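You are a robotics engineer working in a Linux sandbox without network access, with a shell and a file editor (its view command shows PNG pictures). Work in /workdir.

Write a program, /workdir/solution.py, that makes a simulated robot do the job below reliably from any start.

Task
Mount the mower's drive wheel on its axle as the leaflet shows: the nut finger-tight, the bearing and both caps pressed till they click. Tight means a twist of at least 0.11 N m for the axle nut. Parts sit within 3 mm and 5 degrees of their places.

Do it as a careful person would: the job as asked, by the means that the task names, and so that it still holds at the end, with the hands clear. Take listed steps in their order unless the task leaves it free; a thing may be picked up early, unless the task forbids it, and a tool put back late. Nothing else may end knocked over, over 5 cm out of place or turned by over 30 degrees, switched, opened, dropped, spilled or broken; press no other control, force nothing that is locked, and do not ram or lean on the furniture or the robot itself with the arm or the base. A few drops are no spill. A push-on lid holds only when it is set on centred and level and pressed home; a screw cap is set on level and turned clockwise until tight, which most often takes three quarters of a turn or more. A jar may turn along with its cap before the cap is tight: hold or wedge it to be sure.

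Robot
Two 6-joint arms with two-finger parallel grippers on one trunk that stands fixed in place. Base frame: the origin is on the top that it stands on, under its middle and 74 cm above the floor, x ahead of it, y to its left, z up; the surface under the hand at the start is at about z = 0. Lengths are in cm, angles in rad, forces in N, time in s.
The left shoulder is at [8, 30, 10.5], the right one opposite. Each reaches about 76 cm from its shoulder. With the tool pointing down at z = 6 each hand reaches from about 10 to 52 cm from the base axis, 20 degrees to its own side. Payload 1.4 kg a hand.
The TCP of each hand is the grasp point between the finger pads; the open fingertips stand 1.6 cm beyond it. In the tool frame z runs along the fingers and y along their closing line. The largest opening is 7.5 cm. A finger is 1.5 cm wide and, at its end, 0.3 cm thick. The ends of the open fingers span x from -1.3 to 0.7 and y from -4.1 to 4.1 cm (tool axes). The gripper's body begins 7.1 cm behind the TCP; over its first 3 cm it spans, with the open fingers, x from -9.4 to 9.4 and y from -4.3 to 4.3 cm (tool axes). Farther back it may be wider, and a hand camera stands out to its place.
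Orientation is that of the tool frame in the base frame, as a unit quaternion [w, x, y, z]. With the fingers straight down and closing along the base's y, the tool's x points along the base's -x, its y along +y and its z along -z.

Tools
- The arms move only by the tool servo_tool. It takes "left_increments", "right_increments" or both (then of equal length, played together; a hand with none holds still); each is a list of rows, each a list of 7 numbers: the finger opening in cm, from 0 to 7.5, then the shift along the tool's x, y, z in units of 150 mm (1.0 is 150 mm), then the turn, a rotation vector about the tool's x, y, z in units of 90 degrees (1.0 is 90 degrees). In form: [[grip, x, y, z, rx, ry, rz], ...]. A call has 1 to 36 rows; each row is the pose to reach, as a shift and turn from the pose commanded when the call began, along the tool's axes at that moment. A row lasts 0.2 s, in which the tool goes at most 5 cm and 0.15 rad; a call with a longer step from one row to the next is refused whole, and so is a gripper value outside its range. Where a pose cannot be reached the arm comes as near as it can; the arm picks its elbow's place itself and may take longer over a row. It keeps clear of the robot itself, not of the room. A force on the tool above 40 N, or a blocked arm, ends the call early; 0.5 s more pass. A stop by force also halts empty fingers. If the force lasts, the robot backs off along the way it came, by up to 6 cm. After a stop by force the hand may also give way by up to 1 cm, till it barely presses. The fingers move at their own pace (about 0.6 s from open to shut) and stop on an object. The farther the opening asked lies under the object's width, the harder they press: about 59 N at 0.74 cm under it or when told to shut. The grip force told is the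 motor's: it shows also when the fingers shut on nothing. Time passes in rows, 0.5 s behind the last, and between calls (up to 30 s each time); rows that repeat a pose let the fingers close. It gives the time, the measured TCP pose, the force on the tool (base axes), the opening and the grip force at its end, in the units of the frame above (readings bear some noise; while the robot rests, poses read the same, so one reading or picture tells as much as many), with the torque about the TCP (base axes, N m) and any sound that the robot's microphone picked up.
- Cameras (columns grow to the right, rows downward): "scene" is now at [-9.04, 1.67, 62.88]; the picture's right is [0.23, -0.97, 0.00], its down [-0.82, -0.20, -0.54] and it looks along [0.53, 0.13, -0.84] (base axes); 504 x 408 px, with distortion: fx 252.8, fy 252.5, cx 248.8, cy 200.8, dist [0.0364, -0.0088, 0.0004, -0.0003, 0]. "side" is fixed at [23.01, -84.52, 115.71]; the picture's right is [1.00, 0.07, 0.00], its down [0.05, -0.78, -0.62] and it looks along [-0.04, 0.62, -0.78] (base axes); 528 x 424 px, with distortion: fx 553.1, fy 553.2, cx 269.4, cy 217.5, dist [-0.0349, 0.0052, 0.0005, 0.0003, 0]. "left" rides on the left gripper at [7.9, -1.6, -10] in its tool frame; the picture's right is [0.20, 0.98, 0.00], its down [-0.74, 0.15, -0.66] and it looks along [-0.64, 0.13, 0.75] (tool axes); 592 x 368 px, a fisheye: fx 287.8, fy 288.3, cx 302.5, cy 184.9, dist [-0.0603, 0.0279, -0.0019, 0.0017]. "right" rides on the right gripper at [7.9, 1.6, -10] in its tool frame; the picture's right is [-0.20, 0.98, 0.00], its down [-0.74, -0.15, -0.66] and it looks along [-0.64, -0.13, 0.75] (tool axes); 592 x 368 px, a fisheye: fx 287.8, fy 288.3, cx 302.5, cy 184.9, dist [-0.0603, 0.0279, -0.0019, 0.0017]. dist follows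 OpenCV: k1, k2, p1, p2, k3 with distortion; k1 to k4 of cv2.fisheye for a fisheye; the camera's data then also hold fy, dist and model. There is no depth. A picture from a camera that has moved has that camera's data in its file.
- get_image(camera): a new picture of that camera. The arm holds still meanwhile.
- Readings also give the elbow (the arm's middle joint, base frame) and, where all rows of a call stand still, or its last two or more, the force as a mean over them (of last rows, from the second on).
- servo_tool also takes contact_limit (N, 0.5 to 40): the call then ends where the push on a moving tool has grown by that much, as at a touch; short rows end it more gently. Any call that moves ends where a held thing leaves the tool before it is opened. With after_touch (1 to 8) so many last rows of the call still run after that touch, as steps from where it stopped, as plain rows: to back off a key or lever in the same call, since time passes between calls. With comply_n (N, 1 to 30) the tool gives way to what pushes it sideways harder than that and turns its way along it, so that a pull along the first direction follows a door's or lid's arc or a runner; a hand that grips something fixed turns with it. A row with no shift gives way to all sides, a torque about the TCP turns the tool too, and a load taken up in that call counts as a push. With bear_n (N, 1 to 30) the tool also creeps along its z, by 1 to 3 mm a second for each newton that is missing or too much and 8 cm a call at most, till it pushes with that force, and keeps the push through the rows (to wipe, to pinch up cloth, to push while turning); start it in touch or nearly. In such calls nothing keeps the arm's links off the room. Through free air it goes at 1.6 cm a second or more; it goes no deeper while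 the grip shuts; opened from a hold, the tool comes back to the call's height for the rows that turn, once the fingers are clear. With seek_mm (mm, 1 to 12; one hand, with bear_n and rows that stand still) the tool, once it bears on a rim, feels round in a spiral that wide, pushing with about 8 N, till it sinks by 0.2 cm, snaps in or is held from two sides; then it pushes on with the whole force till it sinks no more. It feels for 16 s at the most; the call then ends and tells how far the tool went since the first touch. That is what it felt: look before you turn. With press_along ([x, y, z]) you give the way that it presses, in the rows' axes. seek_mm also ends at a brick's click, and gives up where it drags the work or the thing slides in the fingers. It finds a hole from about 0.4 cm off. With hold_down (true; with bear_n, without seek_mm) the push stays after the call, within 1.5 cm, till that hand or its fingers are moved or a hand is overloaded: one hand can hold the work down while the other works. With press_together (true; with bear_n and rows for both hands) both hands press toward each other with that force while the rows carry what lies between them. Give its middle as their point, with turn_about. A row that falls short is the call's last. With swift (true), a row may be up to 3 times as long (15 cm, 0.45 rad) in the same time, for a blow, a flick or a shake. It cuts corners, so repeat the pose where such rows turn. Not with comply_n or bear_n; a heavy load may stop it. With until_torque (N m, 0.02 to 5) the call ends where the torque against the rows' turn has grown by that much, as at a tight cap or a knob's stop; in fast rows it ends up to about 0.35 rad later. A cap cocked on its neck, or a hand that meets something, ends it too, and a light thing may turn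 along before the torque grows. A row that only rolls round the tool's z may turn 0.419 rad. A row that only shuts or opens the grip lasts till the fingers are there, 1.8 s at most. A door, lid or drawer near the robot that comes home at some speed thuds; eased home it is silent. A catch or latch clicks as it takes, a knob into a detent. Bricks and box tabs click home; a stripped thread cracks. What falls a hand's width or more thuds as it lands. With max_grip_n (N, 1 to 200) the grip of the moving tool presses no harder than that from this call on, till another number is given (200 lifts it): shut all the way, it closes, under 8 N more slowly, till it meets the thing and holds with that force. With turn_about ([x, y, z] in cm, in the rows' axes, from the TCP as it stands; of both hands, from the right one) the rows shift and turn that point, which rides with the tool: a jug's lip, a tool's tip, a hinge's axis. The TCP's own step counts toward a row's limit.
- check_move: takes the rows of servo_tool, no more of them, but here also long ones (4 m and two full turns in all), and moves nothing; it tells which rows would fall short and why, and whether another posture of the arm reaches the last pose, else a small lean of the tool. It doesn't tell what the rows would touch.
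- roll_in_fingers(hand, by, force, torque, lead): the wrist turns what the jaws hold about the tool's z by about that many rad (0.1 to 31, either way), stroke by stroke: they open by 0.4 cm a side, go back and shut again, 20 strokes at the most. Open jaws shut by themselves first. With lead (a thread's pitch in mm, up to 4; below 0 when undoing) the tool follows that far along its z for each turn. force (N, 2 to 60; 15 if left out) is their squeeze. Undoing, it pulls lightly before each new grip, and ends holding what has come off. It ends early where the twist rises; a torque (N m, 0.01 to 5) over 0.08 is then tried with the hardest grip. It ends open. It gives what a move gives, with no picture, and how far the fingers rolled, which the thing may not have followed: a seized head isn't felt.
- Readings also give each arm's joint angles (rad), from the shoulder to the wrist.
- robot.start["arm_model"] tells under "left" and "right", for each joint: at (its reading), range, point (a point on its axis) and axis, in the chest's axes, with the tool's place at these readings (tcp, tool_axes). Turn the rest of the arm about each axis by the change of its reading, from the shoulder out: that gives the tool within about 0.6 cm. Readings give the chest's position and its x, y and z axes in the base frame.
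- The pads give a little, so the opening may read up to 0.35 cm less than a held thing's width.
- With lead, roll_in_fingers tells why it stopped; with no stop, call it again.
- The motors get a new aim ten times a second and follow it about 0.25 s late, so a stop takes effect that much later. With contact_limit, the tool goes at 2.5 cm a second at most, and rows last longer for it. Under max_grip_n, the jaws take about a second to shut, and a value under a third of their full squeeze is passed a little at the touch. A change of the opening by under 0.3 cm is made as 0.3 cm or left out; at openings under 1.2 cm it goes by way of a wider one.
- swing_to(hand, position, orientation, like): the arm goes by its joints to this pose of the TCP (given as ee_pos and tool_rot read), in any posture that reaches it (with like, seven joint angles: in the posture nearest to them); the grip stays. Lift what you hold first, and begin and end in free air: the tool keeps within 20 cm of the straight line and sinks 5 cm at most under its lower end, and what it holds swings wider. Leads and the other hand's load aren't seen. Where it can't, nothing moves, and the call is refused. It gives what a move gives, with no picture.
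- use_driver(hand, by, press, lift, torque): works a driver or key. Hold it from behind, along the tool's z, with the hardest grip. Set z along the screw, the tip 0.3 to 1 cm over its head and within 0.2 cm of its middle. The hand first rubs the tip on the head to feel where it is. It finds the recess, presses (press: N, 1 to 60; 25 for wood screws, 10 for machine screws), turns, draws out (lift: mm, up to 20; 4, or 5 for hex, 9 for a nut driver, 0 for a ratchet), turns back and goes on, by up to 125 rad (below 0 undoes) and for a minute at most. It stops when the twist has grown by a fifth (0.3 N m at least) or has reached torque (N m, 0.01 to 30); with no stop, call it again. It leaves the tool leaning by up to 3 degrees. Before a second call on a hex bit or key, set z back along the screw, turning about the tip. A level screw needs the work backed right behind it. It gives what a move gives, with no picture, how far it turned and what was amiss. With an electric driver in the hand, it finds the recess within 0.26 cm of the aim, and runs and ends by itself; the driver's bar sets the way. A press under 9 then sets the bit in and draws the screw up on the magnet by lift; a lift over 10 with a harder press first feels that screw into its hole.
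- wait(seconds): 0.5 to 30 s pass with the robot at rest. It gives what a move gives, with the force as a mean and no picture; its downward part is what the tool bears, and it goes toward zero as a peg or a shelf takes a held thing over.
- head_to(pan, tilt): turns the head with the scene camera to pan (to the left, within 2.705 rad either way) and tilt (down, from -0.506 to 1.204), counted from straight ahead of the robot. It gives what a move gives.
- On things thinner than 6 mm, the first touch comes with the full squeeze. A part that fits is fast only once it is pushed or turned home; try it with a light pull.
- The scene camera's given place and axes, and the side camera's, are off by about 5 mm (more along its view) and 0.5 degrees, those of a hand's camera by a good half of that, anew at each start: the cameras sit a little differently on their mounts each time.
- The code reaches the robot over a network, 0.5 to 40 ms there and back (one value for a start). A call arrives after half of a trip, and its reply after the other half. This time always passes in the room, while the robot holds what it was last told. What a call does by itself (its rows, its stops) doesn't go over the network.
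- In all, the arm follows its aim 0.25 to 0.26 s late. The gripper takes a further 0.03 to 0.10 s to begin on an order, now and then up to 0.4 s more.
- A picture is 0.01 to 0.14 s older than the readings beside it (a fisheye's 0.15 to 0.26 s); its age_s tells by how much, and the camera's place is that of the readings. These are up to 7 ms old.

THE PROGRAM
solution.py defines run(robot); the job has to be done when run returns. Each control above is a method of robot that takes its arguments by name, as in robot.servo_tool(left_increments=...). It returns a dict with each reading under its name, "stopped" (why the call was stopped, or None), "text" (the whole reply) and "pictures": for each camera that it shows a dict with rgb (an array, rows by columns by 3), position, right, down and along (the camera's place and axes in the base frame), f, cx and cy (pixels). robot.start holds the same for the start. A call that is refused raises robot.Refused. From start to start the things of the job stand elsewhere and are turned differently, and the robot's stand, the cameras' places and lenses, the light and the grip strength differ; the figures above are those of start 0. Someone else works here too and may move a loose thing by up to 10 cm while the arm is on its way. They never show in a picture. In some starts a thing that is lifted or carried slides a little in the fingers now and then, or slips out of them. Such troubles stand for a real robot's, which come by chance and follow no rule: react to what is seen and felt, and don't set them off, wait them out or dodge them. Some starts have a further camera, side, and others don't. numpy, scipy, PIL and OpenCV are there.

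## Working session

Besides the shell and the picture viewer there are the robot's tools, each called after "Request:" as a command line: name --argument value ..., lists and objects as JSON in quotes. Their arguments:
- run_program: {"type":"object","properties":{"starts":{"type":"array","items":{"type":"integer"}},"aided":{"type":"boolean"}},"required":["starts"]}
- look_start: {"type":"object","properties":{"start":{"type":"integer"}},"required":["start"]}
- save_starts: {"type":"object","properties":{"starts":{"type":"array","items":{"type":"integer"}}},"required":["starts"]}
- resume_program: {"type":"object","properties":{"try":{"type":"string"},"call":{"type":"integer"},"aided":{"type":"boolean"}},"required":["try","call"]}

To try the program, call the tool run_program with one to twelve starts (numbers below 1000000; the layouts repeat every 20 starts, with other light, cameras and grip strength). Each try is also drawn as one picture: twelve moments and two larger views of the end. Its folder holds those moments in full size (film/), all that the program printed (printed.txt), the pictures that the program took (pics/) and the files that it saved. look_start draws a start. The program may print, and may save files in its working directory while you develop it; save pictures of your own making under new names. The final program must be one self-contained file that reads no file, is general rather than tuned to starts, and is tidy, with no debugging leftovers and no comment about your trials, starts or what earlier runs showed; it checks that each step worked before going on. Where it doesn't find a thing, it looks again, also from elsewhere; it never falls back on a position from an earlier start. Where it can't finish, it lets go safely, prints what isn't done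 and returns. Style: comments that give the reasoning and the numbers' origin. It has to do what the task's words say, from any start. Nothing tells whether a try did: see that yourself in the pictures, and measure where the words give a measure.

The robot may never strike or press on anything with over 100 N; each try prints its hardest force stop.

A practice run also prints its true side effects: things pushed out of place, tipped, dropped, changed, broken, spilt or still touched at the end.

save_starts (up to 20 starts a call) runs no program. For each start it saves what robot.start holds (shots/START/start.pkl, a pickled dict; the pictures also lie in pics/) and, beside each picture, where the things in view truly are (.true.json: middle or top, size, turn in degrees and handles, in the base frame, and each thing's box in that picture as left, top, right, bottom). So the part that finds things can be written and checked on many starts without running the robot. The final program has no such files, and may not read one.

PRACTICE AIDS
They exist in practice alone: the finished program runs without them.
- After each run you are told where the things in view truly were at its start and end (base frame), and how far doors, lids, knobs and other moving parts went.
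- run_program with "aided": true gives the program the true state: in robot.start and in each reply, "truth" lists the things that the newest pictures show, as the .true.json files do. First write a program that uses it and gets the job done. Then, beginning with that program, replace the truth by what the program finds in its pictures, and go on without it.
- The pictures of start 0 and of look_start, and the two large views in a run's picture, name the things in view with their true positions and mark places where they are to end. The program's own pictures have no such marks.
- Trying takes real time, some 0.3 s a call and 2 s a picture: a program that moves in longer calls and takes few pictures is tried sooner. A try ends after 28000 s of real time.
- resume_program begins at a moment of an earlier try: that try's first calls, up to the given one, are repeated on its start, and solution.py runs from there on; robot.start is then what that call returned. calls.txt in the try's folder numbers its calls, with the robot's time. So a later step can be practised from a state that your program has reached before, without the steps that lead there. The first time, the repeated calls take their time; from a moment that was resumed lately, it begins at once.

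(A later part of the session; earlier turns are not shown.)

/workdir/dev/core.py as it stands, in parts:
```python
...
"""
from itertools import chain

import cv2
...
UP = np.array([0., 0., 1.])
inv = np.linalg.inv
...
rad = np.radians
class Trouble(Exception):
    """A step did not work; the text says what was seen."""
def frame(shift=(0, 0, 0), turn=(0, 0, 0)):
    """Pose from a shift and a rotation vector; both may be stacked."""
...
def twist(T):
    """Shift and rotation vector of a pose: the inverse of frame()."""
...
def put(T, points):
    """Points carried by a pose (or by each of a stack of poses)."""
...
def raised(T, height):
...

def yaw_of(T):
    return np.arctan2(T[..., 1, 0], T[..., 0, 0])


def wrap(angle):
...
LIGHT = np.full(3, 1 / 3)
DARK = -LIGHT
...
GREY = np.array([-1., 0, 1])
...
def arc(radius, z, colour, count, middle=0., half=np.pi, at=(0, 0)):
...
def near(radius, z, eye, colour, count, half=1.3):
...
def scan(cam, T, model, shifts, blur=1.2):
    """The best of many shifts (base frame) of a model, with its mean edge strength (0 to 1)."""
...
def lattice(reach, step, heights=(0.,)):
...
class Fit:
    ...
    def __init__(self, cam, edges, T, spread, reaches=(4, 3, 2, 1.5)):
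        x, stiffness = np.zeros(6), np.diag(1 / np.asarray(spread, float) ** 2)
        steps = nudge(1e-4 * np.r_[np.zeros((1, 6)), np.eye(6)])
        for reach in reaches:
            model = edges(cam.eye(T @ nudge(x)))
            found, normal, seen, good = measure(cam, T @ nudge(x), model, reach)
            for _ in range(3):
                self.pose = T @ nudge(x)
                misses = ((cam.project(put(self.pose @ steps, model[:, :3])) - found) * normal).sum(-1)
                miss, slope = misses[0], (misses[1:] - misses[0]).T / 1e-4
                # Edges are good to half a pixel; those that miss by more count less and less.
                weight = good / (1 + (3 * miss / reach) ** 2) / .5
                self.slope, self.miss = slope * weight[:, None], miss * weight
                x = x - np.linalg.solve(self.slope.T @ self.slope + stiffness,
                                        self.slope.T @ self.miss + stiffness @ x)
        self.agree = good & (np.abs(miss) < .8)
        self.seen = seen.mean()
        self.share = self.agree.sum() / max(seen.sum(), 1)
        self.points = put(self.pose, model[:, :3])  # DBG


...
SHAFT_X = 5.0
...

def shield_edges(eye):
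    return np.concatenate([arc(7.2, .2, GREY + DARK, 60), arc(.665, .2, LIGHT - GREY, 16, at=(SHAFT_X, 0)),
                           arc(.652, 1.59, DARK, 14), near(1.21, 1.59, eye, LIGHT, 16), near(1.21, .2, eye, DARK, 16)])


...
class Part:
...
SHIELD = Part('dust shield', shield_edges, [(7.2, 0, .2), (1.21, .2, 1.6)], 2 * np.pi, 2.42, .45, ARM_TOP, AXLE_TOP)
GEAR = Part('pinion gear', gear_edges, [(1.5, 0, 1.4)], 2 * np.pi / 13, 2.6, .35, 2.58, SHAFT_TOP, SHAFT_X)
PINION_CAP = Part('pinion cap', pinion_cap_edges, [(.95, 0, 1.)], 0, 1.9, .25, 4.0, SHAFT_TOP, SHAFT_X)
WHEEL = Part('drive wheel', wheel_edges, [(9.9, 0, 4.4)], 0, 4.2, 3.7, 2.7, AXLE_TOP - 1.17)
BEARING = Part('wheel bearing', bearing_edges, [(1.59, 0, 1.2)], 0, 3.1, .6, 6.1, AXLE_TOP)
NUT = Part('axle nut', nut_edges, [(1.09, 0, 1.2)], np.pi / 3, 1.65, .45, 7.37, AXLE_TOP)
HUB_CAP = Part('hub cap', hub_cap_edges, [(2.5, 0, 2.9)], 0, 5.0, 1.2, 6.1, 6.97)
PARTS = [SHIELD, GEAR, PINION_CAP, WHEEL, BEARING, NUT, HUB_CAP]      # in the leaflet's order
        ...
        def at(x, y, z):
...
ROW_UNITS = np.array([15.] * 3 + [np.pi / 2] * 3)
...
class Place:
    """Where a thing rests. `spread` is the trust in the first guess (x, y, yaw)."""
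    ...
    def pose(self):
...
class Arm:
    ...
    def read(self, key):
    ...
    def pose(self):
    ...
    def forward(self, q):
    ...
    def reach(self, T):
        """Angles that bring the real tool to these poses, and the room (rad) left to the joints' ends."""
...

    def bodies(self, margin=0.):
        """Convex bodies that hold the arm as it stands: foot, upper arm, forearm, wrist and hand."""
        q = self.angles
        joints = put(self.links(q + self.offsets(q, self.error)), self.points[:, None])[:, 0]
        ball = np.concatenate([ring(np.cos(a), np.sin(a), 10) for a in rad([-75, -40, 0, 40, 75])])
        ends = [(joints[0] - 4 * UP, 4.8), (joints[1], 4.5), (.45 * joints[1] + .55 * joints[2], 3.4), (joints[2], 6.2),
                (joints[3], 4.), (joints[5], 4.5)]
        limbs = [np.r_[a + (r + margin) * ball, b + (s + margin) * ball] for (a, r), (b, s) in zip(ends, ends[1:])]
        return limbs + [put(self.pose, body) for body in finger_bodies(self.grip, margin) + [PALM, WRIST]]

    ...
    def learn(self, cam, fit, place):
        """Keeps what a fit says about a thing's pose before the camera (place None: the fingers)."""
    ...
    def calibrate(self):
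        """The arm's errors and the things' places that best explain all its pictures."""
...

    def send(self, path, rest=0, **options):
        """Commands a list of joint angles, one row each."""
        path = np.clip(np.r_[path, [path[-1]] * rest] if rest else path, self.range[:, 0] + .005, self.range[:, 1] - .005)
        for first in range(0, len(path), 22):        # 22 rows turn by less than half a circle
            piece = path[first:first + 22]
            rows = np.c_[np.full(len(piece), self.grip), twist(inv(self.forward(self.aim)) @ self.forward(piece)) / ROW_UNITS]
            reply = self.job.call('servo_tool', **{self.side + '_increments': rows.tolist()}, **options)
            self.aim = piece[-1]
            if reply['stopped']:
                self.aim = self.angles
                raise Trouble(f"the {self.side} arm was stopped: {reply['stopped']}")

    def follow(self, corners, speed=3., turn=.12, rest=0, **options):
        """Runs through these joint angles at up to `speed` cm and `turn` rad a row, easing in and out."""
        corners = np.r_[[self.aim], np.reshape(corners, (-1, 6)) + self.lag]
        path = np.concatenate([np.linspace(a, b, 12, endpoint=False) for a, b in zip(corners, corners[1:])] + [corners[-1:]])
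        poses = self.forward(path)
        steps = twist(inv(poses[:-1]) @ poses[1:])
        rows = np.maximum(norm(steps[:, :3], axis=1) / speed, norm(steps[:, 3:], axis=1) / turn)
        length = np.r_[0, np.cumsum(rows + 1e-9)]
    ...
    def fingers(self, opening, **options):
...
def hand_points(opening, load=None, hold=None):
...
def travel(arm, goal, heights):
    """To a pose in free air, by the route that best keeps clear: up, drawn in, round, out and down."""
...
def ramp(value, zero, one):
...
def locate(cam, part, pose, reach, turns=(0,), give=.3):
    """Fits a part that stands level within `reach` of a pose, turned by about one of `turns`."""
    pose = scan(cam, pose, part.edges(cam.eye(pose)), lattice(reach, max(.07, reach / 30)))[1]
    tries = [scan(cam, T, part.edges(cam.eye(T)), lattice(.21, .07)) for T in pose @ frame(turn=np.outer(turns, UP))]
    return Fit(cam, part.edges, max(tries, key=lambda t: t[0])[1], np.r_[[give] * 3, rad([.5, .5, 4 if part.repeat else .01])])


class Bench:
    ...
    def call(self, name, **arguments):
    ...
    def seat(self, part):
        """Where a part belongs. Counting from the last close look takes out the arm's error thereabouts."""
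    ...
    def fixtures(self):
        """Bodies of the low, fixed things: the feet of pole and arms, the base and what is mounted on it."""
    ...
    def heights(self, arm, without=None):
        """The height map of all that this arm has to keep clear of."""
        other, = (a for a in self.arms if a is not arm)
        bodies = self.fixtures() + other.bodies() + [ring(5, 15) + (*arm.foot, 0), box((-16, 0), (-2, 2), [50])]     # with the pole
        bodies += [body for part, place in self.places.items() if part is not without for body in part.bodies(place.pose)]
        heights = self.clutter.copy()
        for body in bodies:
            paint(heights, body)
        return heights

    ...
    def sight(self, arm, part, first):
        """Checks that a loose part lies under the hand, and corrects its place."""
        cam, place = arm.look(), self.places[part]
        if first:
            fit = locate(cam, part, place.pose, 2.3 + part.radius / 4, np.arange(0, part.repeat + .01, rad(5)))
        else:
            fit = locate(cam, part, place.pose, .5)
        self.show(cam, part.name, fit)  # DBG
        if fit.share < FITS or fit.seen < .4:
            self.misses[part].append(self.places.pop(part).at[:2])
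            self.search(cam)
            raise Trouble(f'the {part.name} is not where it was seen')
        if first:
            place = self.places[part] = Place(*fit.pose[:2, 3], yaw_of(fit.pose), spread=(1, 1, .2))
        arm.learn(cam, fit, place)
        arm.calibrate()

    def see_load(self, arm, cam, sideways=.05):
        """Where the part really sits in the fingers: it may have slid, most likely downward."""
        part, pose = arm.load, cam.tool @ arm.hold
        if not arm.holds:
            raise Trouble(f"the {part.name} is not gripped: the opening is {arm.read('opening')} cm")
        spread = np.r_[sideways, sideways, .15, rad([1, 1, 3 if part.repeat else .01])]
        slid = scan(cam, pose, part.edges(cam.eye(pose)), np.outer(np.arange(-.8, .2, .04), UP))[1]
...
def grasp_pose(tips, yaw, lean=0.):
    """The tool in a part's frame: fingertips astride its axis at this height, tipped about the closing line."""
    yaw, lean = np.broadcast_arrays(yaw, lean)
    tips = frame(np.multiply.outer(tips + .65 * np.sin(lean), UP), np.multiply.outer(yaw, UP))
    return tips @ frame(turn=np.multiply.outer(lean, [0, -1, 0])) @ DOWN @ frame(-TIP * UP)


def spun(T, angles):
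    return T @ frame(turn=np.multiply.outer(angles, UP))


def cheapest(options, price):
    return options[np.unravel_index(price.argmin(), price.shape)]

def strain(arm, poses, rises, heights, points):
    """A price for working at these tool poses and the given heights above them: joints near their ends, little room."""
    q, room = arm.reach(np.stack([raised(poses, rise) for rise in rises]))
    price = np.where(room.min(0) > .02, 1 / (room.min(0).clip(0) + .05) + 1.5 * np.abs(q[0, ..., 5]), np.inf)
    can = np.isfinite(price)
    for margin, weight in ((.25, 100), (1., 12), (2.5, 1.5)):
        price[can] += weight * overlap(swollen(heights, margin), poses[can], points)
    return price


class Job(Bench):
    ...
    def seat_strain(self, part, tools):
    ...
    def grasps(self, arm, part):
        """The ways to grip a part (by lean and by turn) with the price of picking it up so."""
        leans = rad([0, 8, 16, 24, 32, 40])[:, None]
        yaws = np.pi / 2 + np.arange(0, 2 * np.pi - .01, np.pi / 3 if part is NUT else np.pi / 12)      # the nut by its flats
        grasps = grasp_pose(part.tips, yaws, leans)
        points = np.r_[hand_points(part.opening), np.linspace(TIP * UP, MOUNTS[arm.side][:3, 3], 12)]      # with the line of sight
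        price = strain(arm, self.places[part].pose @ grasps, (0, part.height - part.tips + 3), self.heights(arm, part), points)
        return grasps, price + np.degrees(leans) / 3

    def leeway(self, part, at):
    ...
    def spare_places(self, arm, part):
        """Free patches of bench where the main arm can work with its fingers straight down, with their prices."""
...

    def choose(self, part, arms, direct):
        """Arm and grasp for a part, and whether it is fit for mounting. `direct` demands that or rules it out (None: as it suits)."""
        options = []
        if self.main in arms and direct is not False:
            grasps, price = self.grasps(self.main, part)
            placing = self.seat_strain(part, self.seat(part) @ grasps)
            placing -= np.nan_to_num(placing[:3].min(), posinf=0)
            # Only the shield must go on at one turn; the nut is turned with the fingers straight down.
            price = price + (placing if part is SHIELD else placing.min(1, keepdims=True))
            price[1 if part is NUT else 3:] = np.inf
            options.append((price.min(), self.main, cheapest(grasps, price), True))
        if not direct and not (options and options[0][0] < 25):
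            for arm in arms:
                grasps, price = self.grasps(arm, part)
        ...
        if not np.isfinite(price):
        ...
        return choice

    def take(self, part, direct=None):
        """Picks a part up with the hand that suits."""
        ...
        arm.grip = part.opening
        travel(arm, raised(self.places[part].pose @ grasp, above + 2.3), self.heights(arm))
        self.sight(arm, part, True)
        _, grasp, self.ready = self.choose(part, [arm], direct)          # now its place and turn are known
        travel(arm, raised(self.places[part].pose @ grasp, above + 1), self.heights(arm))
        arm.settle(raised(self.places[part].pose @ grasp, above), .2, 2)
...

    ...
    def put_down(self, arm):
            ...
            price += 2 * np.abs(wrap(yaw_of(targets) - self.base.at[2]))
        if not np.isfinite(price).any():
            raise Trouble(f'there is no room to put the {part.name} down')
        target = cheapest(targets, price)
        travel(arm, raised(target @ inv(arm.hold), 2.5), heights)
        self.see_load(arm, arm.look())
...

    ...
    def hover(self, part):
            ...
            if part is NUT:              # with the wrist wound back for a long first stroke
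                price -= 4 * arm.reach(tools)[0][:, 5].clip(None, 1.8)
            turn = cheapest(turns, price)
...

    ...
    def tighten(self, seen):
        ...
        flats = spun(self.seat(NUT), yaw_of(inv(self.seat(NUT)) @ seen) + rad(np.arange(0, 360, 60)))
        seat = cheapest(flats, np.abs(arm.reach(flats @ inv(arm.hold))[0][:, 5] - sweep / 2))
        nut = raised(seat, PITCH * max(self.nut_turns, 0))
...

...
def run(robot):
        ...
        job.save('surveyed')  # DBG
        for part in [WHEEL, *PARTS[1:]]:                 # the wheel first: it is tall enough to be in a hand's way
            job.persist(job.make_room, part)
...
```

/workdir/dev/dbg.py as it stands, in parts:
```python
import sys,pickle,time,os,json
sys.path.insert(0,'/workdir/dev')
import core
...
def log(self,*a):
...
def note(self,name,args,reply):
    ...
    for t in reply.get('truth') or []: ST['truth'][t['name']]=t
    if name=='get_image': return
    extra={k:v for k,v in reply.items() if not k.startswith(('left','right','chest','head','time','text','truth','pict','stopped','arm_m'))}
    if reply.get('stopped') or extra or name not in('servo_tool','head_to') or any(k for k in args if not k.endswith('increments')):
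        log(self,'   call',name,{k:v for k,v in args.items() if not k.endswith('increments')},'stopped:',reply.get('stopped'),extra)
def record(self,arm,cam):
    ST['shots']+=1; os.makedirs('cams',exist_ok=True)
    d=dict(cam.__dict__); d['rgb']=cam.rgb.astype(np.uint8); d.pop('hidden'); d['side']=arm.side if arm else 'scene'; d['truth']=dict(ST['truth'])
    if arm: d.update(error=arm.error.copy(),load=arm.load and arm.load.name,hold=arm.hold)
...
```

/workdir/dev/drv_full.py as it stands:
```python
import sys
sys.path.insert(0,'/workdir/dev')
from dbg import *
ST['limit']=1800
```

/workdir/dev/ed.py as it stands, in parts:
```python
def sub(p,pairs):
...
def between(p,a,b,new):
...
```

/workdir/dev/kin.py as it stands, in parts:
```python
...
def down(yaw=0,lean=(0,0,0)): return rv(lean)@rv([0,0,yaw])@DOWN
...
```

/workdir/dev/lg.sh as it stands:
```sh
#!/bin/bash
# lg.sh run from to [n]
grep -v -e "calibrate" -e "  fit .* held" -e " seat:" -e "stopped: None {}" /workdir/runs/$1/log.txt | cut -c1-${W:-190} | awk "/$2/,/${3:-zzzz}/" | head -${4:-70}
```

View /tmp/m.png

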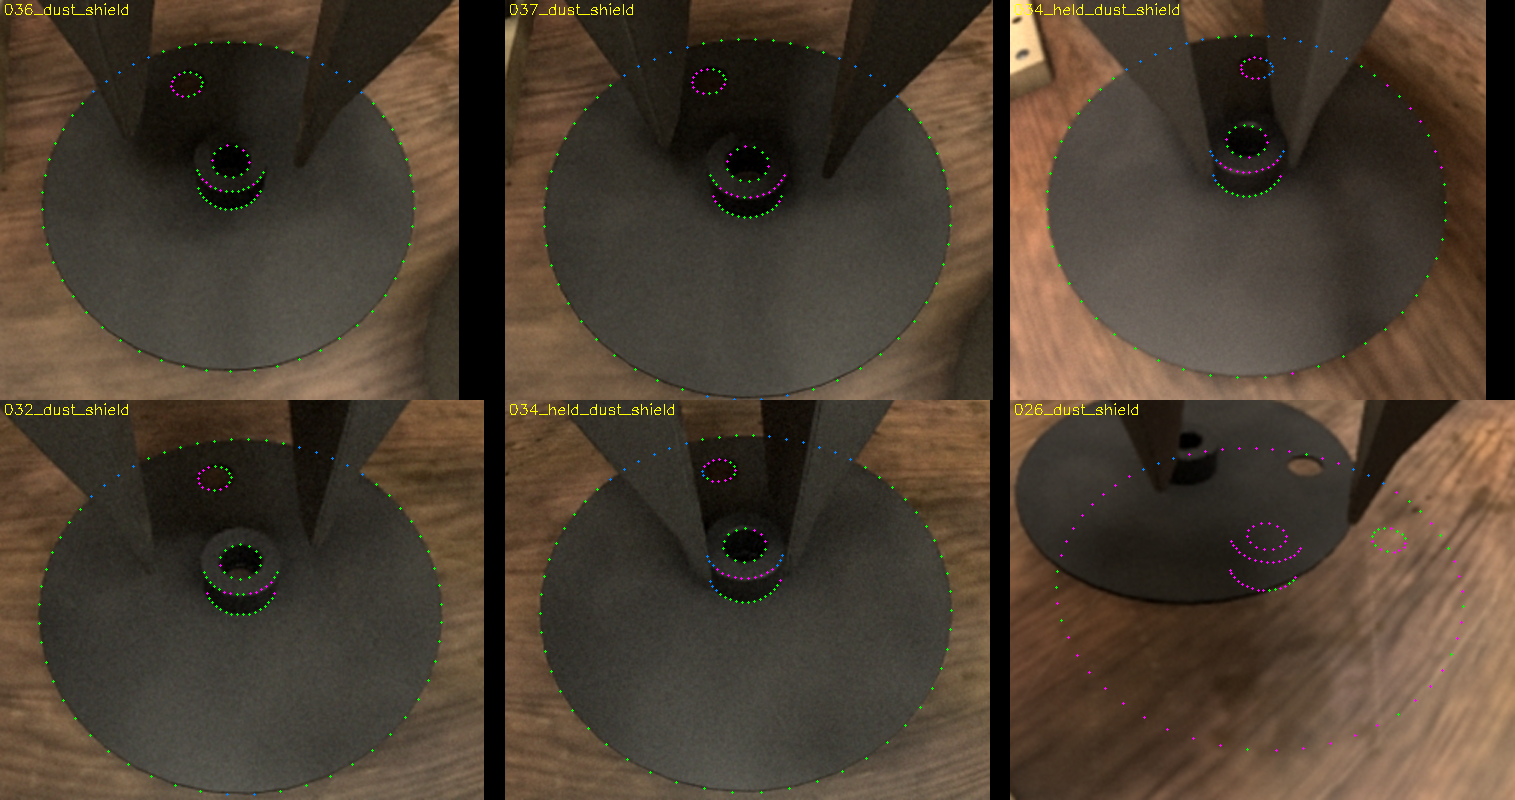

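```bash
cd /workdir; cat > /tmp/e1.py <<'E'
import sys; sys.path.insert(0,'/workdir/dev')
from ed import *
sub('b_things.py',[("""def shield_edges(eye):
    return np.concatenate([arc(7.2, .2, GREY + DARK, 60), arc(.665, .2, LIGHT - GREY, 16, at=(SHAFT_X, 0)),
                           arc(.652, 1.59, DARK, 14), near(1.21, 1.59, eye, LIGHT, 16), near(1.21, .2, eye, DARK, 16)])
""","""SIDE_HOLE = arc(.665, .2, LIGHT - GREY, 16, at=(SHAFT_X, 0))        # the shield's, for the drive shaft


def shield_edges(eye):
    return np.concatenate([arc(7.2, .2, GREY + DARK, 60), SIDE_HOLE, arc(.652, 1.59, DARK, 14),
                           near(1.21, 1.59, eye, LIGHT, 16), near(1.21, .2, eye, DARK, 16)])
""")])
sub('a_geometry.py',[("from itertools import chain\n","import re\nfrom itertools import chain, islice\n"),
("""def yaw_of(T):""","""def spun(T, angles):
    return T @ frame(turn=np.multiply.outer(angles, UP))


def yaw_of(T):""")])
sub('c_arm.py',[("""    def bodies(self, margin=0.):
        \"\"\"Convex bodies that hold""","""    def roll(self, T):
        \"\"\"The last joint's angle at these poses, counterclockwise from above.\"\"\"
        return self.reach(T)[0][..., 5] * np.sign(self.axes[5, 2])

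    def allowed(self, T):
        \"\"\"Whether the robot's own guard, which keeps the arm off its body, lets the tool come down to a pose.\"\"\"
        over, there = self.reach(raised(T, np.array([5., -.3])))[0]
        return 'body' not in self.job.call('check_move', **self.rows(np.r_[np.linspace(self.aim, over, 7)[1:], [there]]))['text']

    def bodies(self, margin=0.):
        \"\"\"Convex bodies that hold"""),
("""    def send(self, path, rest=0, **options):""","""    def rows(self, path):
        steps = twist(inv(self.forward(self.aim)) @ self.forward(path)) / ROW_UNITS
        return {self.side + '_increments': np.c_[np.full(len(path), self.grip), steps].tolist()}

    def send(self, path, rest=0, **options):"""),
("""            rows = np.c_[np.full(len(piece), self.grip), twist(inv(self.forward(self.aim)) @ self.forward(piece)) / ROW_UNITS]
            reply = self.job.call('servo_tool', **{self.side + '_increments': rows.tolist()}, **options)
""","""            reply = self.job.call('servo_tool', **self.rows(piece), **options)
"""),
("""                raise Trouble(f"the {self.side} arm was stopped: {reply['stopped']}")
""","""                raise Trouble(f"the {self.side} arm was stopped: {reply['stopped']}")
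            short = reply.get(f'{self.side} hand out of reach, approached as far as the arm can', '')
            if str(len(piece)) in re.findall(r'\\d+', short.partition('(')[0]):
                # The robot would count on from a pose that it does not tell, so it is sent to where it is.
                self.aim = self.angles
                self.job.call('swing_to', hand=self.side, position=self.read('ee_pos'), orientation=self.read('tool_rot'),
                              like=self.read('joint angles'))
                raise Trouble(f'the {self.side} arm fell short: {short}')
""")])
sub('f_bench.py',[("""        bodies = self.fixtures() + other.bodies() + [ring""","""        bodies = self.fixtures() + other.bodies()[:3 if other is self.busy else None]        # a busy arm will be parked first
        bodies += [ring"""),
("for T in pose @ frame(turn=np.outer(turns, UP))]","for T in spun(pose, np.array(turns))]"),
("""        \"\"\"Checks that a loose part lies under the hand, and corrects its place.\"\"\"""","""        \"\"\"Checks that a loose part lies under the hand and corrects its place; tells whether its turn was made out.\"\"\""""),
("""        arm.learn(cam, fit, place)
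        arm.calibrate()

    def see_load""","""        arm.learn(cam, fit, place)
        arm.calibrate()
        # The side hole scores over 0.3 in the light, the bare disc up to 0.15. If unseen, it lies beyond the fingers.
        if first and part is SHIELD and scan(cam, fit.pose, SIDE_HOLE, lattice(.14, .07))[0] < .25:
            self.places[part] = Place(*place.at[:2], yaw_of(cam.tool) + np.pi)
            return False
        return True

    def see_load""")])
sub('g_job.py',[("""def spun(T, angles):
    return T @ frame(turn=np.multiply.outer(angles, UP))


""",""),
(".65 * np.sin(lean)",".65 * np.abs(np.sin(lean))"),
("""def strain(""","""def ranked(options, price, count=30):
    \"\"\"The cheapest few that can be done at all, as (price, option).\"\"\"
    order = zip(*np.unravel_index(np.argsort(price, axis=None)[:count], price.shape))
    return [(price[i], options[i]) for i in order if np.isfinite(price[i])]


def strain("""),
("leans = rad([0, 8, 16, 24, 32, 40])[:, None]","leans = rad([0, 8, 16, 24, 32, 40, -12, -24])[:, None]"),
("""        return grasps, price + np.degrees(leans) / 3
""","""        if part is SHIELD:               # its side hole is to show, not to lie behind the fingers or in their shadow
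            price += 10 * ramp(np.abs(wrap(yaws)), rad(100), rad(60))
        return grasps, price + np.degrees(np.abs(leans)) / 3
"""),
("""            price -= 4 * arm.reach(tools)[0][:, 5].clip(None, 1.8)""","""            price -= 4 * arm.roll(tools).clip(None, 1.8)"""),
("np.abs(arm.reach(flats @ inv(arm.hold))[0][:, 5] - sweep / 2)","np.abs(arm.roll(flats @ inv(arm.hold)) - sweep / 2)"),
("""        if not np.isfinite(price).any():
            raise Trouble(f'there is no room to put the {part.name} down')
        target = cheapest(targets, price)
""","""        target = next((T for _, T in ranked(targets, price) if arm.allowed(T @ inv(arm.hold))), None)
        if target is None:
            raise Trouble(f'there is no room to put the {part.name} down')
"""),
("""        travel(arm, raised(self.places[part].pose @ grasp, above + 2.3), self.heights(arm))
        self.sight(arm, part, True)
        _, grasp, self.ready = self.choose(part, [arm], direct)          # now its place and turn are known
""","""        for _ in range(3):
            travel(arm, raised(self.places[part].pose @ grasp, above + 2.3), self.heights(arm))
            known = self.sight(arm, part, True)
            _, grasp, self.ready = self.choose(part, [arm], direct)
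            if known:
                break
        else:
            raise Trouble(f'the turn of the {part.name} is not to be made out')
"""),
("for part in [WHEEL, *PARTS[1:]]:                 # the wheel first: it is tall enough to be in a hand's way","for part in (WHEEL, GEAR, PINION_CAP, BEARING, NUT, HUB_CAP):        # the wheel is tall enough to be in a hand's way"),
])
between('g_job.py',"    def choose(self","    def take(self",'''    def options(self, part, arms, direct):
        """Ways to take a part, the best first: (price, grasp, arm, whether the grasp is fit for mounting).

        `direct` demands such a grasp or rules it out (None: as it suits)."""
        later = []
        if self.main in arms and direct is not False:
            grasps, price = self.grasps(self.main, part)
            placing = self.seat_strain(part, self.seat(part) @ grasps)
            placing -= np.nan_to_num(placing[:3].min(), posinf=0)
            # Only the shield must go on at one turn; the nut is turned with the fingers straight down.
            price = price + (placing if part is SHIELD else placing.min(1, keepdims=True))
            price[1 if part is NUT else 3:] = np.inf
            for option in ranked(grasps, price):
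                if option[0] < 25:
                    yield *option, self.main, True
                else:
                    later.append((*option, self.main, True))
        for arm in [] if direct else arms:
            grasps, price = self.grasps(arm, part)
            spots, comfort = self.spare_places(arm, part)
            putting = strain(arm, spots[:, None, None] @ grasps[:, ::2], (0, 3), self.heights(arm, part), hand_points(part.opening))
            price = price + (putting.min(2) + comfort[:, None]).min(0, initial=np.inf)[:, None]
            later += [(*option, arm, False) for option in ranked(grasps, price)]
        yield from sorted(later, key=lambda option: option[0])

    def choose(self, part, arms, direct):
        for price, grasp, arm, ready in self.options(part, arms, direct):
            if arm.allowed(self.places[part].pose @ grasp):
                self.log('choose', part.name, round(price), arm.side, ready, 'lean', round(np.degrees(np.arccos(-grasp[2, 2].clip(-1, 1)))))  # DBG
                return arm, grasp, ready
        self.misses[part].append(self.places.pop(part).at[:2])
        raise Trouble(f'the {part.name} lies out of reach')

''')
E
python3 /tmp/e1.py; sed -i 's/from itertools import chain, islice/from itertools import chain/' src/a_geometry.py
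python3 - <<'E'
import re
p='/workdir/dev/dbg.py'; s=open(p).read()
s=s.replace("    if name=='get_image': return\n","    if name=='get_image': return\n    if name=='check_move':\n        if 'every row' not in reply['text']: log(self,'   check',reply['text'][:150])\n        return\n    for k in reply:\n        if 'out of reach' in k: log(self,'   SHORT',k[:5],reply[k])\n")
open(p,'w').write(s)
E
python3 build.py; python3 - <<'E'
import sys; sys.path.insert(0,'/workdir/dev')
from core import *
# which grasp yaw has the hole (part +x) beyond the fingers?
for y in (0,90,180,270):
    g=grasp_pose(.45,rad(y)); print(y, np.round(put(inv(g),np.array([[5.,0,0]])),1))
E
```

```text
0 [[-5.  0.  2.]]
90 [[-0. -5.  2.]]
180 [[ 5. -0.  2.]]
270 [[0. 5. 2.]]
```

```bash
cd /workdir; sed -i "s/=1800/=4500/" dev/drv_full.py; cp dev/drv_full.py solution.py
```

```text
(no output)
```

Request:
run_program --starts '[9,12,2,4,5,6]' --aided true

```text
start 9: the program ran to its end; ended at 418 s after 277 calls; force stops 0; side effects: none; picture: runs/032_start9/film.png
truly, at the start (base frame, cm): dust shield middle [26.6, -16.3, 0.8], turned -78.0 degrees; pinion gear middle [40.4, 19.8, 0.7], turned 141.0 degrees; drive wheel middle [60.5, 22.1, 2.2], turned 26.0 degrees; pinion cap middle [23.4, 14.4, 0.5], turned -80.0 degrees; wheel bearing middle [11.0, -19.6, 0.6], turned 51.0 degrees; axle nut middle [17.5, -35.0, 0.6], turned -149.0 degrees; hub cap middle [12.3, 16.8, 1.5], turned -40.0 degrees; hank of rope middle [25.5, -50.9, 4.4], turned -129.0 degrees; wheel leaflet middle [62.5, -10.5, 13.3], turned -136.0 degrees; carburetor middle [-6.2, -42.6, 2.6], turned -147.0 degrees
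truly, at the end (base frame, cm): dust shield middle [33.6, 10.3, 3.1], turned -135.0 degrees; pinion gear middle [37.1, 6.7, 3.3], turned 53.0 degrees; drive wheel middle [65.9, 24.4, 2.2], turned 26.0 degrees; pinion cap middle [37.1, 6.7, 4.5], turned 175.0 degrees; wheel bearing middle [11.0, -19.6, 0.6], turned 51.0 degrees; axle nut middle [17.5, -35.0, 0.6], turned -149.0 degrees; hub cap middle [12.3, 16.8, 1.5], turned -40.0 degrees; hank of rope middle [25.5, -50.9, 4.4], turned -129.0 degrees; paint can middle [91.9, 19.8, 7.9], turned -115.0 degrees; wheel leaflet middle [62.5, -10.5, 13.3], turned -136.0 degrees; carburetor middle [-6.2, -42.6, 2.6], turned -147.0 degrees; insulator block middle [-13.2, -35.4, 0.7], turned -127.0 degrees; spacer plate middle [-11.6, -52.0, 1.6], turned -135.0 degrees
Trouble: the drive wheel is not where it was seen
Trouble: the drive wheel is not where it was seen
Trouble: the left arm cannot reach [61.2 22.4 10.6]
Trouble: the drive wheel is not where it was seen
Trouble: the drive wheel is not where it was seen
Trouble: the left arm cannot reach [65.6 25.4  9.5]
Trouble: the drive wheel is not where it was seen
Stopped: no attempt with the drive wheel worked
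The hands could not be put away: the left arm cannot reach [65.3 25.4  8.9]
Not mounted: drive wheel, wheel bearing, axle nut, hub cap

start 12: the program ran to its end; ended at 887 s after 485 calls; force stops 0; side effects: none; picture: runs/032_start12/film.png
truly, at the start (base frame, cm): dust shield middle [33.1, -43.4, 0.8], turned 94.0 degrees; pinion gear middle [36.2, -28.5, 0.7], turned 23.0 degrees; drive wheel middle [22.4, 5.1, 2.2], turned -124.0 degrees; pinion cap middle [20.0, -28.1, 0.5], turned 73.0 degrees; wheel bearing middle [25.1, -24.9, 0.6], turned -153.0 degrees; axle nut middle [15.7, -60.9, 0.6], turned -33.0 degrees; hub cap middle [57.1, -54.0, 1.5], turned -47.0 degrees; paint can middle [66.0, 34.0, 7.9], turned -70.0 degrees; wheel leaflet middle [57.6, -3.9, 13.3], turned -71.0 degrees
truly, at the end (base frame, cm): dust shield middle [31.5, -14.0, 3.1], turned -90.0 degrees; pinion gear middle [36.5, -14.0, 3.3], turned 130.0 degrees; drive wheel middle [31.5, -14.0, 4.9], turned -151.0 degrees; pinion cap middle [36.5, -14.0, 4.5], turned 143.0 degrees; wheel bearing middle [31.5, -14.0, 6.7], turned -91.0 degrees; axle nut middle [31.5, -14.0, 8.0], turned 170.0 degrees; hub cap middle [31.5, -14.0, 7.6], turned -8.0 degrees; insulator block middle [30.7, -79.3, 0.7], turned -82.0 degrees; paint can middle [66.0, 34.0, 7.9], turned -70.0 degrees; carburetor middle [40.7, -79.5, 2.6], turned -102.0 degrees
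Trouble: the pinion gear is not where it was seen
Trouble: the drive wheel does not slide on
Trouble: the right arm was stopped: stopped in row 7 (right hand): the held thing left the tool; the commanded pose is now the measured one
The drive wheel is mounted.

start 2: the program ran to its end; ended at 759 s after 406 calls; force stops 0; side effects: none; picture: runs/032_start2/film.png
truly, at the start (base frame, cm): dust shield middle [43.3, 15.3, 0.8], turned -74.0 degrees; pinion gear middle [17.3, 28.4, 0.7], turned 13.0 degrees; drive wheel middle [19.1, 62.4, 2.2], turned -138.0 degrees; pinion cap middle [25.6, 13.2, 0.5], turned -117.0 degrees; wheel bearing middle [22.3, 22.8, 0.6], turned -28.0 degrees; axle nut middle [23.7, -9.4, 0.6], turned 6.0 degrees; hub cap middle [18.4, 2.8, 1.5], turned -144.0 degrees; carburetor middle [40.7, -29.5, 2.6], turned -102.0 degrees; insulator block middle [30.7, -29.3, 0.7], turned -82.0 degrees; carburetor gasket middle [37.0, -40.0, 1.5], turned -90.0 degrees; spacer plate middle [43.5, -40.0, 1.6], turned -90.0 degrees; gasket stand middle [37.0, -40.0, 0.7], turned -90.0 degrees; port gasket middle [30.5, -40.0, 1.5], turned -90.0 degrees; wheel leaflet middle [64.5, 33.9, 13.3], turned -89.0 degrees; hank of rope middle [69.0, -13.0, 4.4], turned -84.0 degrees; carburetor leaflet middle [65.9, -63.0, 13.3], turned -90.0 degrees
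truly, at the end (base frame, cm): dust shield middle [31.5, 36.1, 3.1], turned -91.0 degrees; pinion gear middle [36.5, 36.0, 3.3], turned -39.0 degrees; drive wheel middle [31.5, 36.0, 4.9], turned 172.0 degrees; pinion cap middle [36.5, 36.0, 4.5], turned -97.0 degrees; wheel bearing middle [31.5, 36.0, 6.7], turned -19.0 degrees; axle nut middle [31.5, 36.0, 8.0], turned 89.0 degrees; hub cap middle [31.5, 36.0, 7.6], turned -73.0 degrees; port gasket middle [30.5, -40.0, 1.5], turned -90.0 degrees; carburetor gasket middle [37.0, -40.0, 1.5], turned -90.0 degrees; gasket stand middle [37.0, -40.0, 0.7], turned -90.0 degrees; air cleaner base middle [30.5, -77.0, 0.6], turned -86.0 degrees; insulator block middle [30.7, -29.3, 0.7], turned -82.0 degrees; spacer plate middle [43.5, -40.0, 1.6], turned -90.0 degrees; foam pad middle [39.5, -77.0, 0.5], turned -85.0 degrees; carburetor middle [40.7, -29.5, 2.6], turned -102.0 degrees
Trouble: the axle nut is not where it was seen
The drive wheel is mounted.

start 4: the program ran to its end; ended at 865 s after 461 calls; force stops 0; side effects: none; picture: runs/032_start4/film.png
truly, at the start (base frame, cm): dust shield middle [43.7, -1.6, 0.8], turned 40.0 degrees; pinion gear middle [19.5, 14.0, 0.7], turned 169.0 degrees; drive wheel middle [31.8, 61.1, 2.2], turned -48.0 degrees; pinion cap middle [20.7, -13.1, 0.5], turned 139.0 degrees; wheel bearing middle [25.9, -2.0, 0.6], turned 148.0 degrees; axle nut middle [30.5, -17.5, 0.6], turned -115.0 degrees; hub cap middle [36.2, -24.4, 1.5], turned -92.0 degrees; carburetor middle [40.7, -39.5, 2.6], turned -102.0 degrees; insulator block middle [30.7, -39.3, 0.7], turned -82.0 degrees; carburetor gasket middle [37.0, -50.0, 1.5], turned -90.0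 degrees; spacer plate middle [43.5, -50.0, 1.6], turned -90.0 degrees; gasket stand middle [37.0, -50.0, 0.7], turned -90.0 degrees; port gasket middle [30.5, -50.0, 1.5], turned -90.0 degrees; wheel leaflet middle [65.8, 26.6, 13.3], turned -89.0 degrees; hank of rope middle [69.0, -23.0, 4.4], turned -84.0 degrees
truly, at the end (base frame, cm): dust shield middle [31.5, 26.1, 3.1], turned -90.0 degrees; pinion gear middle [36.5, 26.0, 3.3], turned -153.0 degrees; drive wheel middle [31.5, 26.0, 4.9], turned -108.0 degrees; pinion cap middle [36.5, 26.0, 4.5], turned -160.0 degrees; wheel bearing middle [31.5, 26.0, 6.7], turned -162.0 degrees; hub cap middle [31.5, 26.0, 7.6], turned 28.0 degrees; port gasket middle [30.5, -50.0, 1.5], turned -90.0 degrees; insulator block middle [30.7, -39.3, 0.7], turned -82.0 degrees; carburetor gasket middle [37.0, -50.0, 1.5], turned -90.0 degrees; gasket stand middle [37.0, -50.0, 0.7], turned -90.0 degrees; carburetor middle [40.7, -39.5, 2.6], turned -102.0 degrees; spacer plate middle [43.5, -50.0, 1.6], turned -90.0 degrees; air cleaner base middle [30.5, -87.0, 0.6], turned -86.0 degrees
Trouble: the dust shield is not where it was seen
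Trouble: the drive wheel is not where it was seen
The drive wheel is mounted.

start 5: the program ran to its end; ended at 887 s after 484 calls; force stops 0; side effects: none; picture: runs/032_start5/film.png
truly, at the start (base frame, cm): dust shield middle [31.3, -6.4, 0.8], turned -162.0 degrees; pinion gear middle [41.5, -23.3, 0.7], turned 51.0 degrees; drive wheel middle [27.1, 45.3, 2.2], turned 66.0 degrees; pinion cap middle [45.3, -2.5, 0.5], turned 154.0 degrees; wheel bearing middle [19.6, -22.3, 0.6], turned 59.0 degrees; axle nut middle [12.5, 12.1, 0.6], turned -138.0 degrees; hub cap middle [12.4, -5.3, 1.5], turned 59.0 degrees; carburetor middle [35.7, -49.5, 2.6], turned -102.0 degrees; wheel leaflet middle [60.2, 13.8, 13.3], turned -89.0 degrees; hank of rope middle [64.0, -33.0, 4.4], turned -84.0 degrees; insulator block middle [25.7, -49.3, 0.7], turned -82.0 degrees; spacer plate middle [38.5, -60.0, 1.6], turned -90.0 degrees; carburetor gasket middle [32.0, -60.0, 1.5], turned -90.0 degrees; gasket stand middle [32.0, -60.0, 0.7], turned -90.0 degrees; port gasket middle [25.5, -60.0, 1.5], turned -90.0 degrees; paint can middle [61.0, 64.0, 7.9], turned -70.0 degrees
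truly, at the end (base frame, cm): dust shield middle [26.5, 16.0, 3.1], turned -90.0 degrees; drive wheel middle [26.5, 16.0, 4.9], turned 5.0 degrees; pinion cap middle [31.5, 16.0, 4.5], turned 123.0 degrees; wheel bearing middle [26.5, 16.0, 6.7], turned 99.0 degrees; axle nut middle [26.5, 16.0, 8.0], turned 48.0 degrees; hub cap middle [26.5, 16.0, 7.6], turned 99.0 degrees; insulator block middle [25.7, -49.3, 0.7], turned -82.0 degrees; port gasket middle [25.5, -60.0, 1.5], turned -90.0 degrees; carburetor gasket middle [32.0, -60.0, 1.5], turned -90.0 degrees; gasket stand middle [32.0, -60.0, 0.7], turned -90.0 degrees; carburetor middle [35.7, -49.5, 2.6], turned -102.0 degrees; spacer plate middle [38.5, -60.0, 1.6], turned -90.0 degrees
The drive wheel is mounted.

start 6: the program ran to its end; ended at 872 s after 464 calls; force stops 0; side effects: none; picture: runs/032_start6/film.png
truly, at the start (base frame, cm): dust shield middle [41.5, -11.1, 0.8], turned -157.0 degrees; pinion gear middle [47.4, 11.3, 0.7], turned -16.0 degrees; drive wheel middle [30.3, 38.0, 2.2], turned -166.0 degrees; pinion cap middle [49.5, 18.4, 0.5], turned -132.0 degrees; wheel bearing middle [28.2, -31.2, 0.6], turned -169.0 degrees; axle nut middle [20.1, -1.3, 0.6], turned -131.0 degrees; hub cap middle [48.8, -28.6, 1.5], turned -95.0 degrees; carburetor middle [40.7, -49.5, 2.6], turned -102.0 degrees; insulator block middle [30.7, -49.3, 0.7], turned -82.0 degrees; hank of rope middle [69.0, -33.0, 4.4], turned -84.0 degrees; wheel leaflet middle [66.3, 10.2, 13.3], turned -91.0 degrees; carburetor gasket middle [37.0, -60.0, 1.5], turned -90.0 degrees; spacer plate middle [43.5, -60.0, 1.6], turned -90.0 degrees; gasket stand middle [37.0, -60.0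, 0.7], turned -90.0 degrees; port gasket middle [30.5, -60.0, 1.5], turned -90.0 degrees; paint can middle [66.0, 64.0, 7.9], turned -70.0 degrees
truly, at the end (base frame, cm): dust shield middle [31.5, 16.1, 3.1], turned -91.0 degrees; pinion gear middle [36.5, 16.0, 3.3], turned 52.0 degrees; drive wheel middle [31.5, 16.0, 4.9], turned 155.0 degrees; pinion cap middle [36.5, 16.0, 4.5], turned -52.0 degrees; wheel bearing middle [31.5, 16.0, 6.7], turned -29.0 degrees; axle nut middle [31.5, 16.0, 8.0], turned -13.0 degrees; hub cap middle [31.5, 16.0, 7.6], turned 47.0 degrees; insulator block middle [30.7, -49.3, 0.7], turned -82.0 degrees; port gasket middle [30.5, -60.0, 1.5], turned -90.0 degrees; carburetor gasket middle [37.0, -60.0, 1.5], turned -90.0 degrees; gasket stand middle [37.0, -60.0, 0.7], turned -90.0 degrees; carburetor middle [40.7, -49.5, 2.6], turned -102.0 degrees; spacer plate middle [43.5, -60.0, 1.6], turned -90.0 degrees
Trouble: the hub cap is not where it was seen
The drive wheel is mounted.
```

```bash
cd /workdir; dev/lg.sh 032_start9 "saved before_drive" zzzz 90; grep -h -e "check" -e SHORT -e choose runs/032_start9/log.txt | cut -c1-200 | head -40
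```

```text
[191 292s] == saved before_drive_wheel at call 191 real 330
[192 292s] choose drive wheel 18 left False lean 24
[192 292s]   travel left 35 [[61.1, 22.8, 9.1]]
[194 296s]   fit 67 pic 53 drive wheel: share 0.34 seen 0.93 [66.13 25.28  0.04  0.2  -0.3  -0.  ]
[194 296s] TROUBLE drive wheel the drive wheel is not where it was seen
[204 306s]   travel left 62 [[23.3, 40.0, 16.0]]
[206 311s]   travel left 15 [[26.0, 30.0, 16.0]]
[208 314s]   travel left 15 [[26.0, 30.0, 16.0], [22.4, 18.5, 16.0], [22.4, 18.5, 16.0]]
[210 317s] believe drive wheel [61.7 22.8] 0.5
[211 317s] choose drive wheel 18 left False lean 24
[211 317s]   travel left 50 [[22.4, 18.5, 16.0], [61.1, 22.8, 9.1], [61.1, 22.8, 9.1]]
[213 323s]   fit 68 pic 61 drive wheel: share 0.29 seen 0.93 [65.91 23.45  0.03  0.26  0.12  0.  ]
[213 323s] TROUBLE drive wheel the drive wheel is not where it was seen
[215 326s] TROUBLE drive wheel the left arm cannot reach [61.2 22.4 10.6]
[225 335s]   travel left 63 [[23.3, 40.0, 16.0]]
[227 340s]   travel left 15 [[26.0, 30.0, 16.0]]
[229 343s]   travel left 15 [[26.0, 30.0, 16.0], [22.4, 18.5, 16.0], [22.4, 18.5, 16.0]]
[231 347s]   travel left 15 [[22.4, 18.5, 16.0], [12.8, 11.2, 16.0], [12.8, 11.2, 16.0]]
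[233 350s] believe drive wheel [ 47.4 -15.8] 0.47
[234 350s] choose drive wheel 23 left False lean 40
[234 350s]   travel left 52 [[12.8, 11.2, 16.0], [46.7, -15.1, 9.0], [46.7, -15.1, 9.0]]
[236 356s]   fit 69 pic 70 drive wheel: share 0.29 seen 0.96 [ 49.44 -11.69   0.03  -0.12   0.54   0.  ]
[236 356s] TROUBLE drive wheel the drive wheel is not where it was seen
[242 362s] believe drive wheel [66.4 25.1] 0.84
[243 362s] choose drive wheel 21 left False lean 32
[243 362s]   travel left 81 [[33.9, -1.4, 15.5], [65.6, 25.1, 12.0], [65.6, 25.1, 9.1]]
[246 370s]   fit 70 pic 73 drive wheel: share 0.31 seen 0.95 [70.09 27.16  0.12 -0.21 -0.04 -0.  ]
[246 370s] TROUBLE drive wheel the drive wheel is not where it was seen
[248 373s] TROUBLE drive wheel the left arm cannot reach [65.6 25.4  9.5]
[258 382s]   travel left 67 [[23.3, 40.0, 16.0]]
[260 387s]   travel left 15 [[26.0, 30.0, 16.0]]
[262 390s]   travel left 15 [[26.0, 30.0, 16.0], [22.4, 18.5, 16.0], [22.4, 18.5, 16.0]]
[264 393s]   travel left 15 [[22.4, 18.5, 16.0], [12.8, 11.2, 16.0], [12.8, 11.2, 16.0]]
[266 397s]   travel left 36 [[12.8, 11.2, 16.0], [25.3, 35.2, 15.0], [25.3, 35.2, 15.0]]
[267 401s]   travel right 1 [[26.0, -30.0, 16.0]]
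[269 403s]   travel right 15 [[22.4, -18.5, 16.0]]
[271 406s] believe drive wheel [66.4 25.1] 0.42
[272 406s] choose drive wheel 21 left False lean 32
[272 406s]   travel right 15 [[22.4, -18.5, 16.0], [26.0, -30.0, 15.0], [26.0, -30.0, 15.0]]
[273 411s]   travel left 53 [[65.6, 25.1, 9.1]]
[275 416s]   fit 71 pic 84 drive wheel: share 0.40 seen 0.95 [70.49 27.08 -0.1   0.35 -0.44 -0.  ]
[275 416s] TROUBLE drive wheel the drive wheel is not where it was seen
[45 80s] choose pinion cap 11 left False lean 0
[48 94s] choose pinion cap 9 left False lean 0
[67 117s] choose dust shield 19 right False lean 0
[71 126s] choose dust shield 20 right False lean 0
[94 157s] choose dust shield 14 left True lean 0
[97 162s] choose dust shield 9 left True lean 0
[100 168s] choose dust shield 14 left True lean 8
[131 214s] choose pinion gear 17 left True lean 0
[134 219s] choose pinion gear 17 left True lean 0
[160 252s] choose pinion cap 6 left True lean 8
[163 255s] choose pinion cap 6 left True lean 8
[192 292s] choose drive wheel 18 left False lean 24
[211 317s] choose drive wheel 18 left False lean 24
[234 350s] choose drive wheel 23 left False lean 40
[243 362s] choose drive wheel 21 left False lean 32
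[272 406s] choose drive wheel 21 left False lean 32
```

View /workdir/runs/032_start9/film.png

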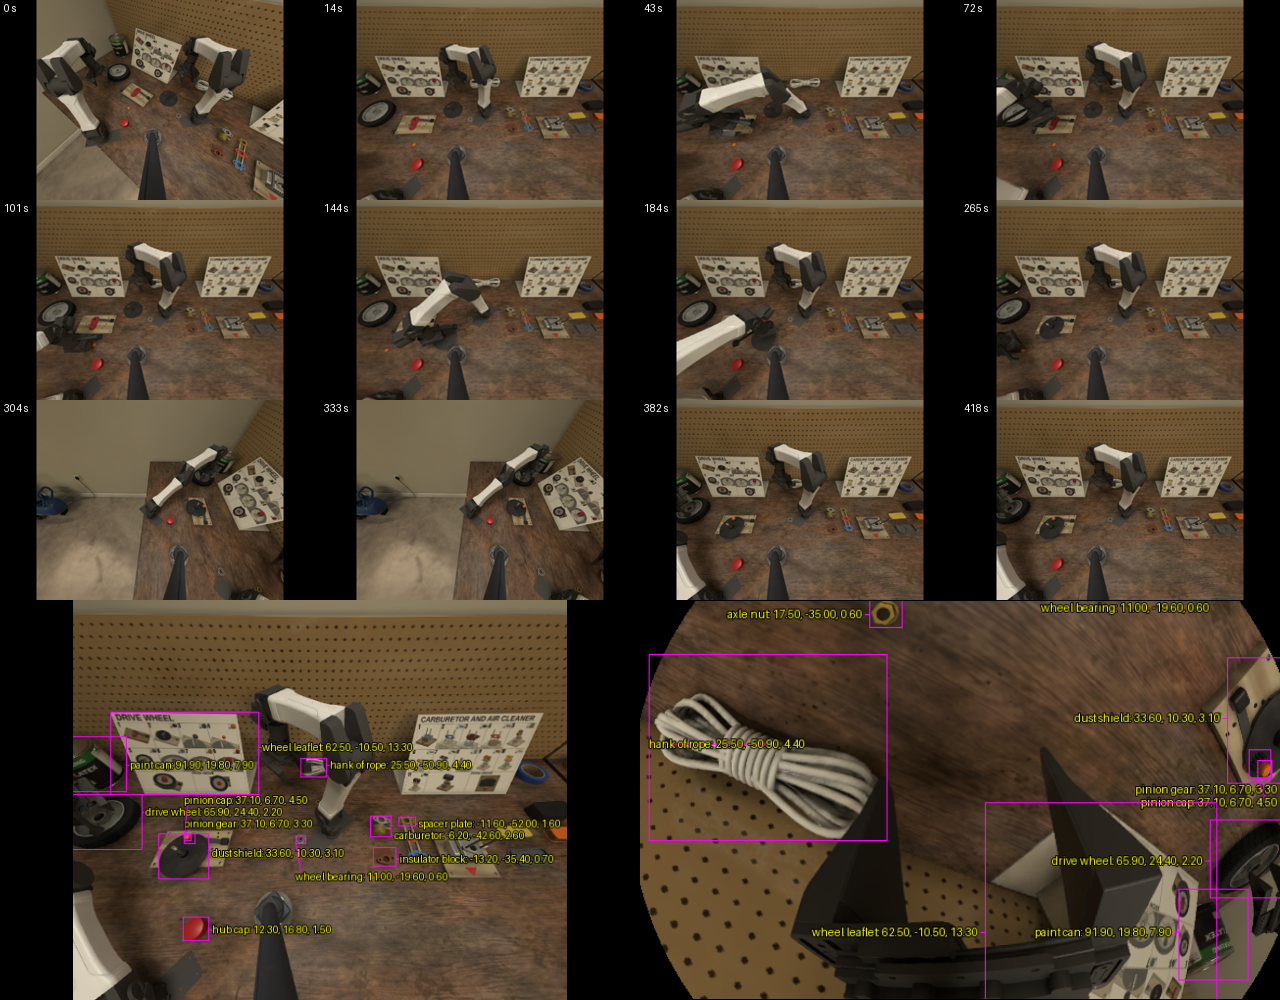

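```bash
cd /workdir; cd runs/032_start9; python3 ../../dev/mont.py fits/067_*.png fits/068_*.png fits/070_*.png fits/071_*.png -o /tmp/m.png -c 2; cd ../..; grep -e calibrate runs/032_start9/log.txt | tail -2; grep "wheel" runs/028_start9/log.txt | grep -e fit -e believe | head
```

```text
[162 255s] calibrate left [2.5 0.8 2.3 1.  3.6 3.  0.7 3.2 3.  1.1 1.3 2. ] dq [-0.9   1.15 -0.33  2.88 -0.51  1.74 -0.21] foot [ 2.11  0.49 -0.15] [ 0.41 -1.12] mount [ 0.03  0.07 -0.15] [ 0.1   0.2  -0.06] last [33.    26.944 -1.044]
[167 259s] calibrate left [0.8 2.2 1.  3.5 2.8 0.7 3.2 3.  1.1 1.3 1.8 1.4] dq [-0.92  1.16 -0.33  2.84 -0.53  1.73 -0.2 ] foot [ 2.09  0.51 -0.12] [ 0.45 -1.11] mount [ 0.03  0.07 -0.15] [ 0.1   0.2  -0.06] last [33.016 26.955 -1.043]
[6 6s] believe wheel bearing [ 11.8 -19.3] 0.9
[18 27s] believe drive wheel [62.2 22.8] 1.0
[44 79s] believe drive wheel [62.2 22.8] 1.0
[44 79s] believe wheel bearing [ 11.8 -19.3] 0.9
[170 269s]   fit 66 pic 52 drive wheel: share 0.90 seen 0.95 [61.9  23.29  0.3   0.47 -0.57  0.  ]
[173 274s]   fit 67 pic 53 drive wheel: share 0.90 seen 0.93 [61.93 23.16  0.13  0.16 -0.21  0.31]
[178 279s]   fit 68 pic 54 held drive wheel: share 0.87 seen 0.84 [61.74 23.14  0.09  0.16 -0.01 -0.26]
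[180 281s]   fit 69 pic 55 held drive wheel: share 0.82 seen 0.84 [60.69 23.47  1.5   0.71  2.14 -0.16]
[182 286s]   fit 70 pic 56 held drive wheel: share 0.84 seen 0.84 [31.69 35.53  1.63 -0.03  3.09 19.64]
[189 296s]   fit 71 pic 57 drive wheel: share 0.95 seen 0.90 [32.56 35.84  0.1   0.13 -0.12 19.88]
```

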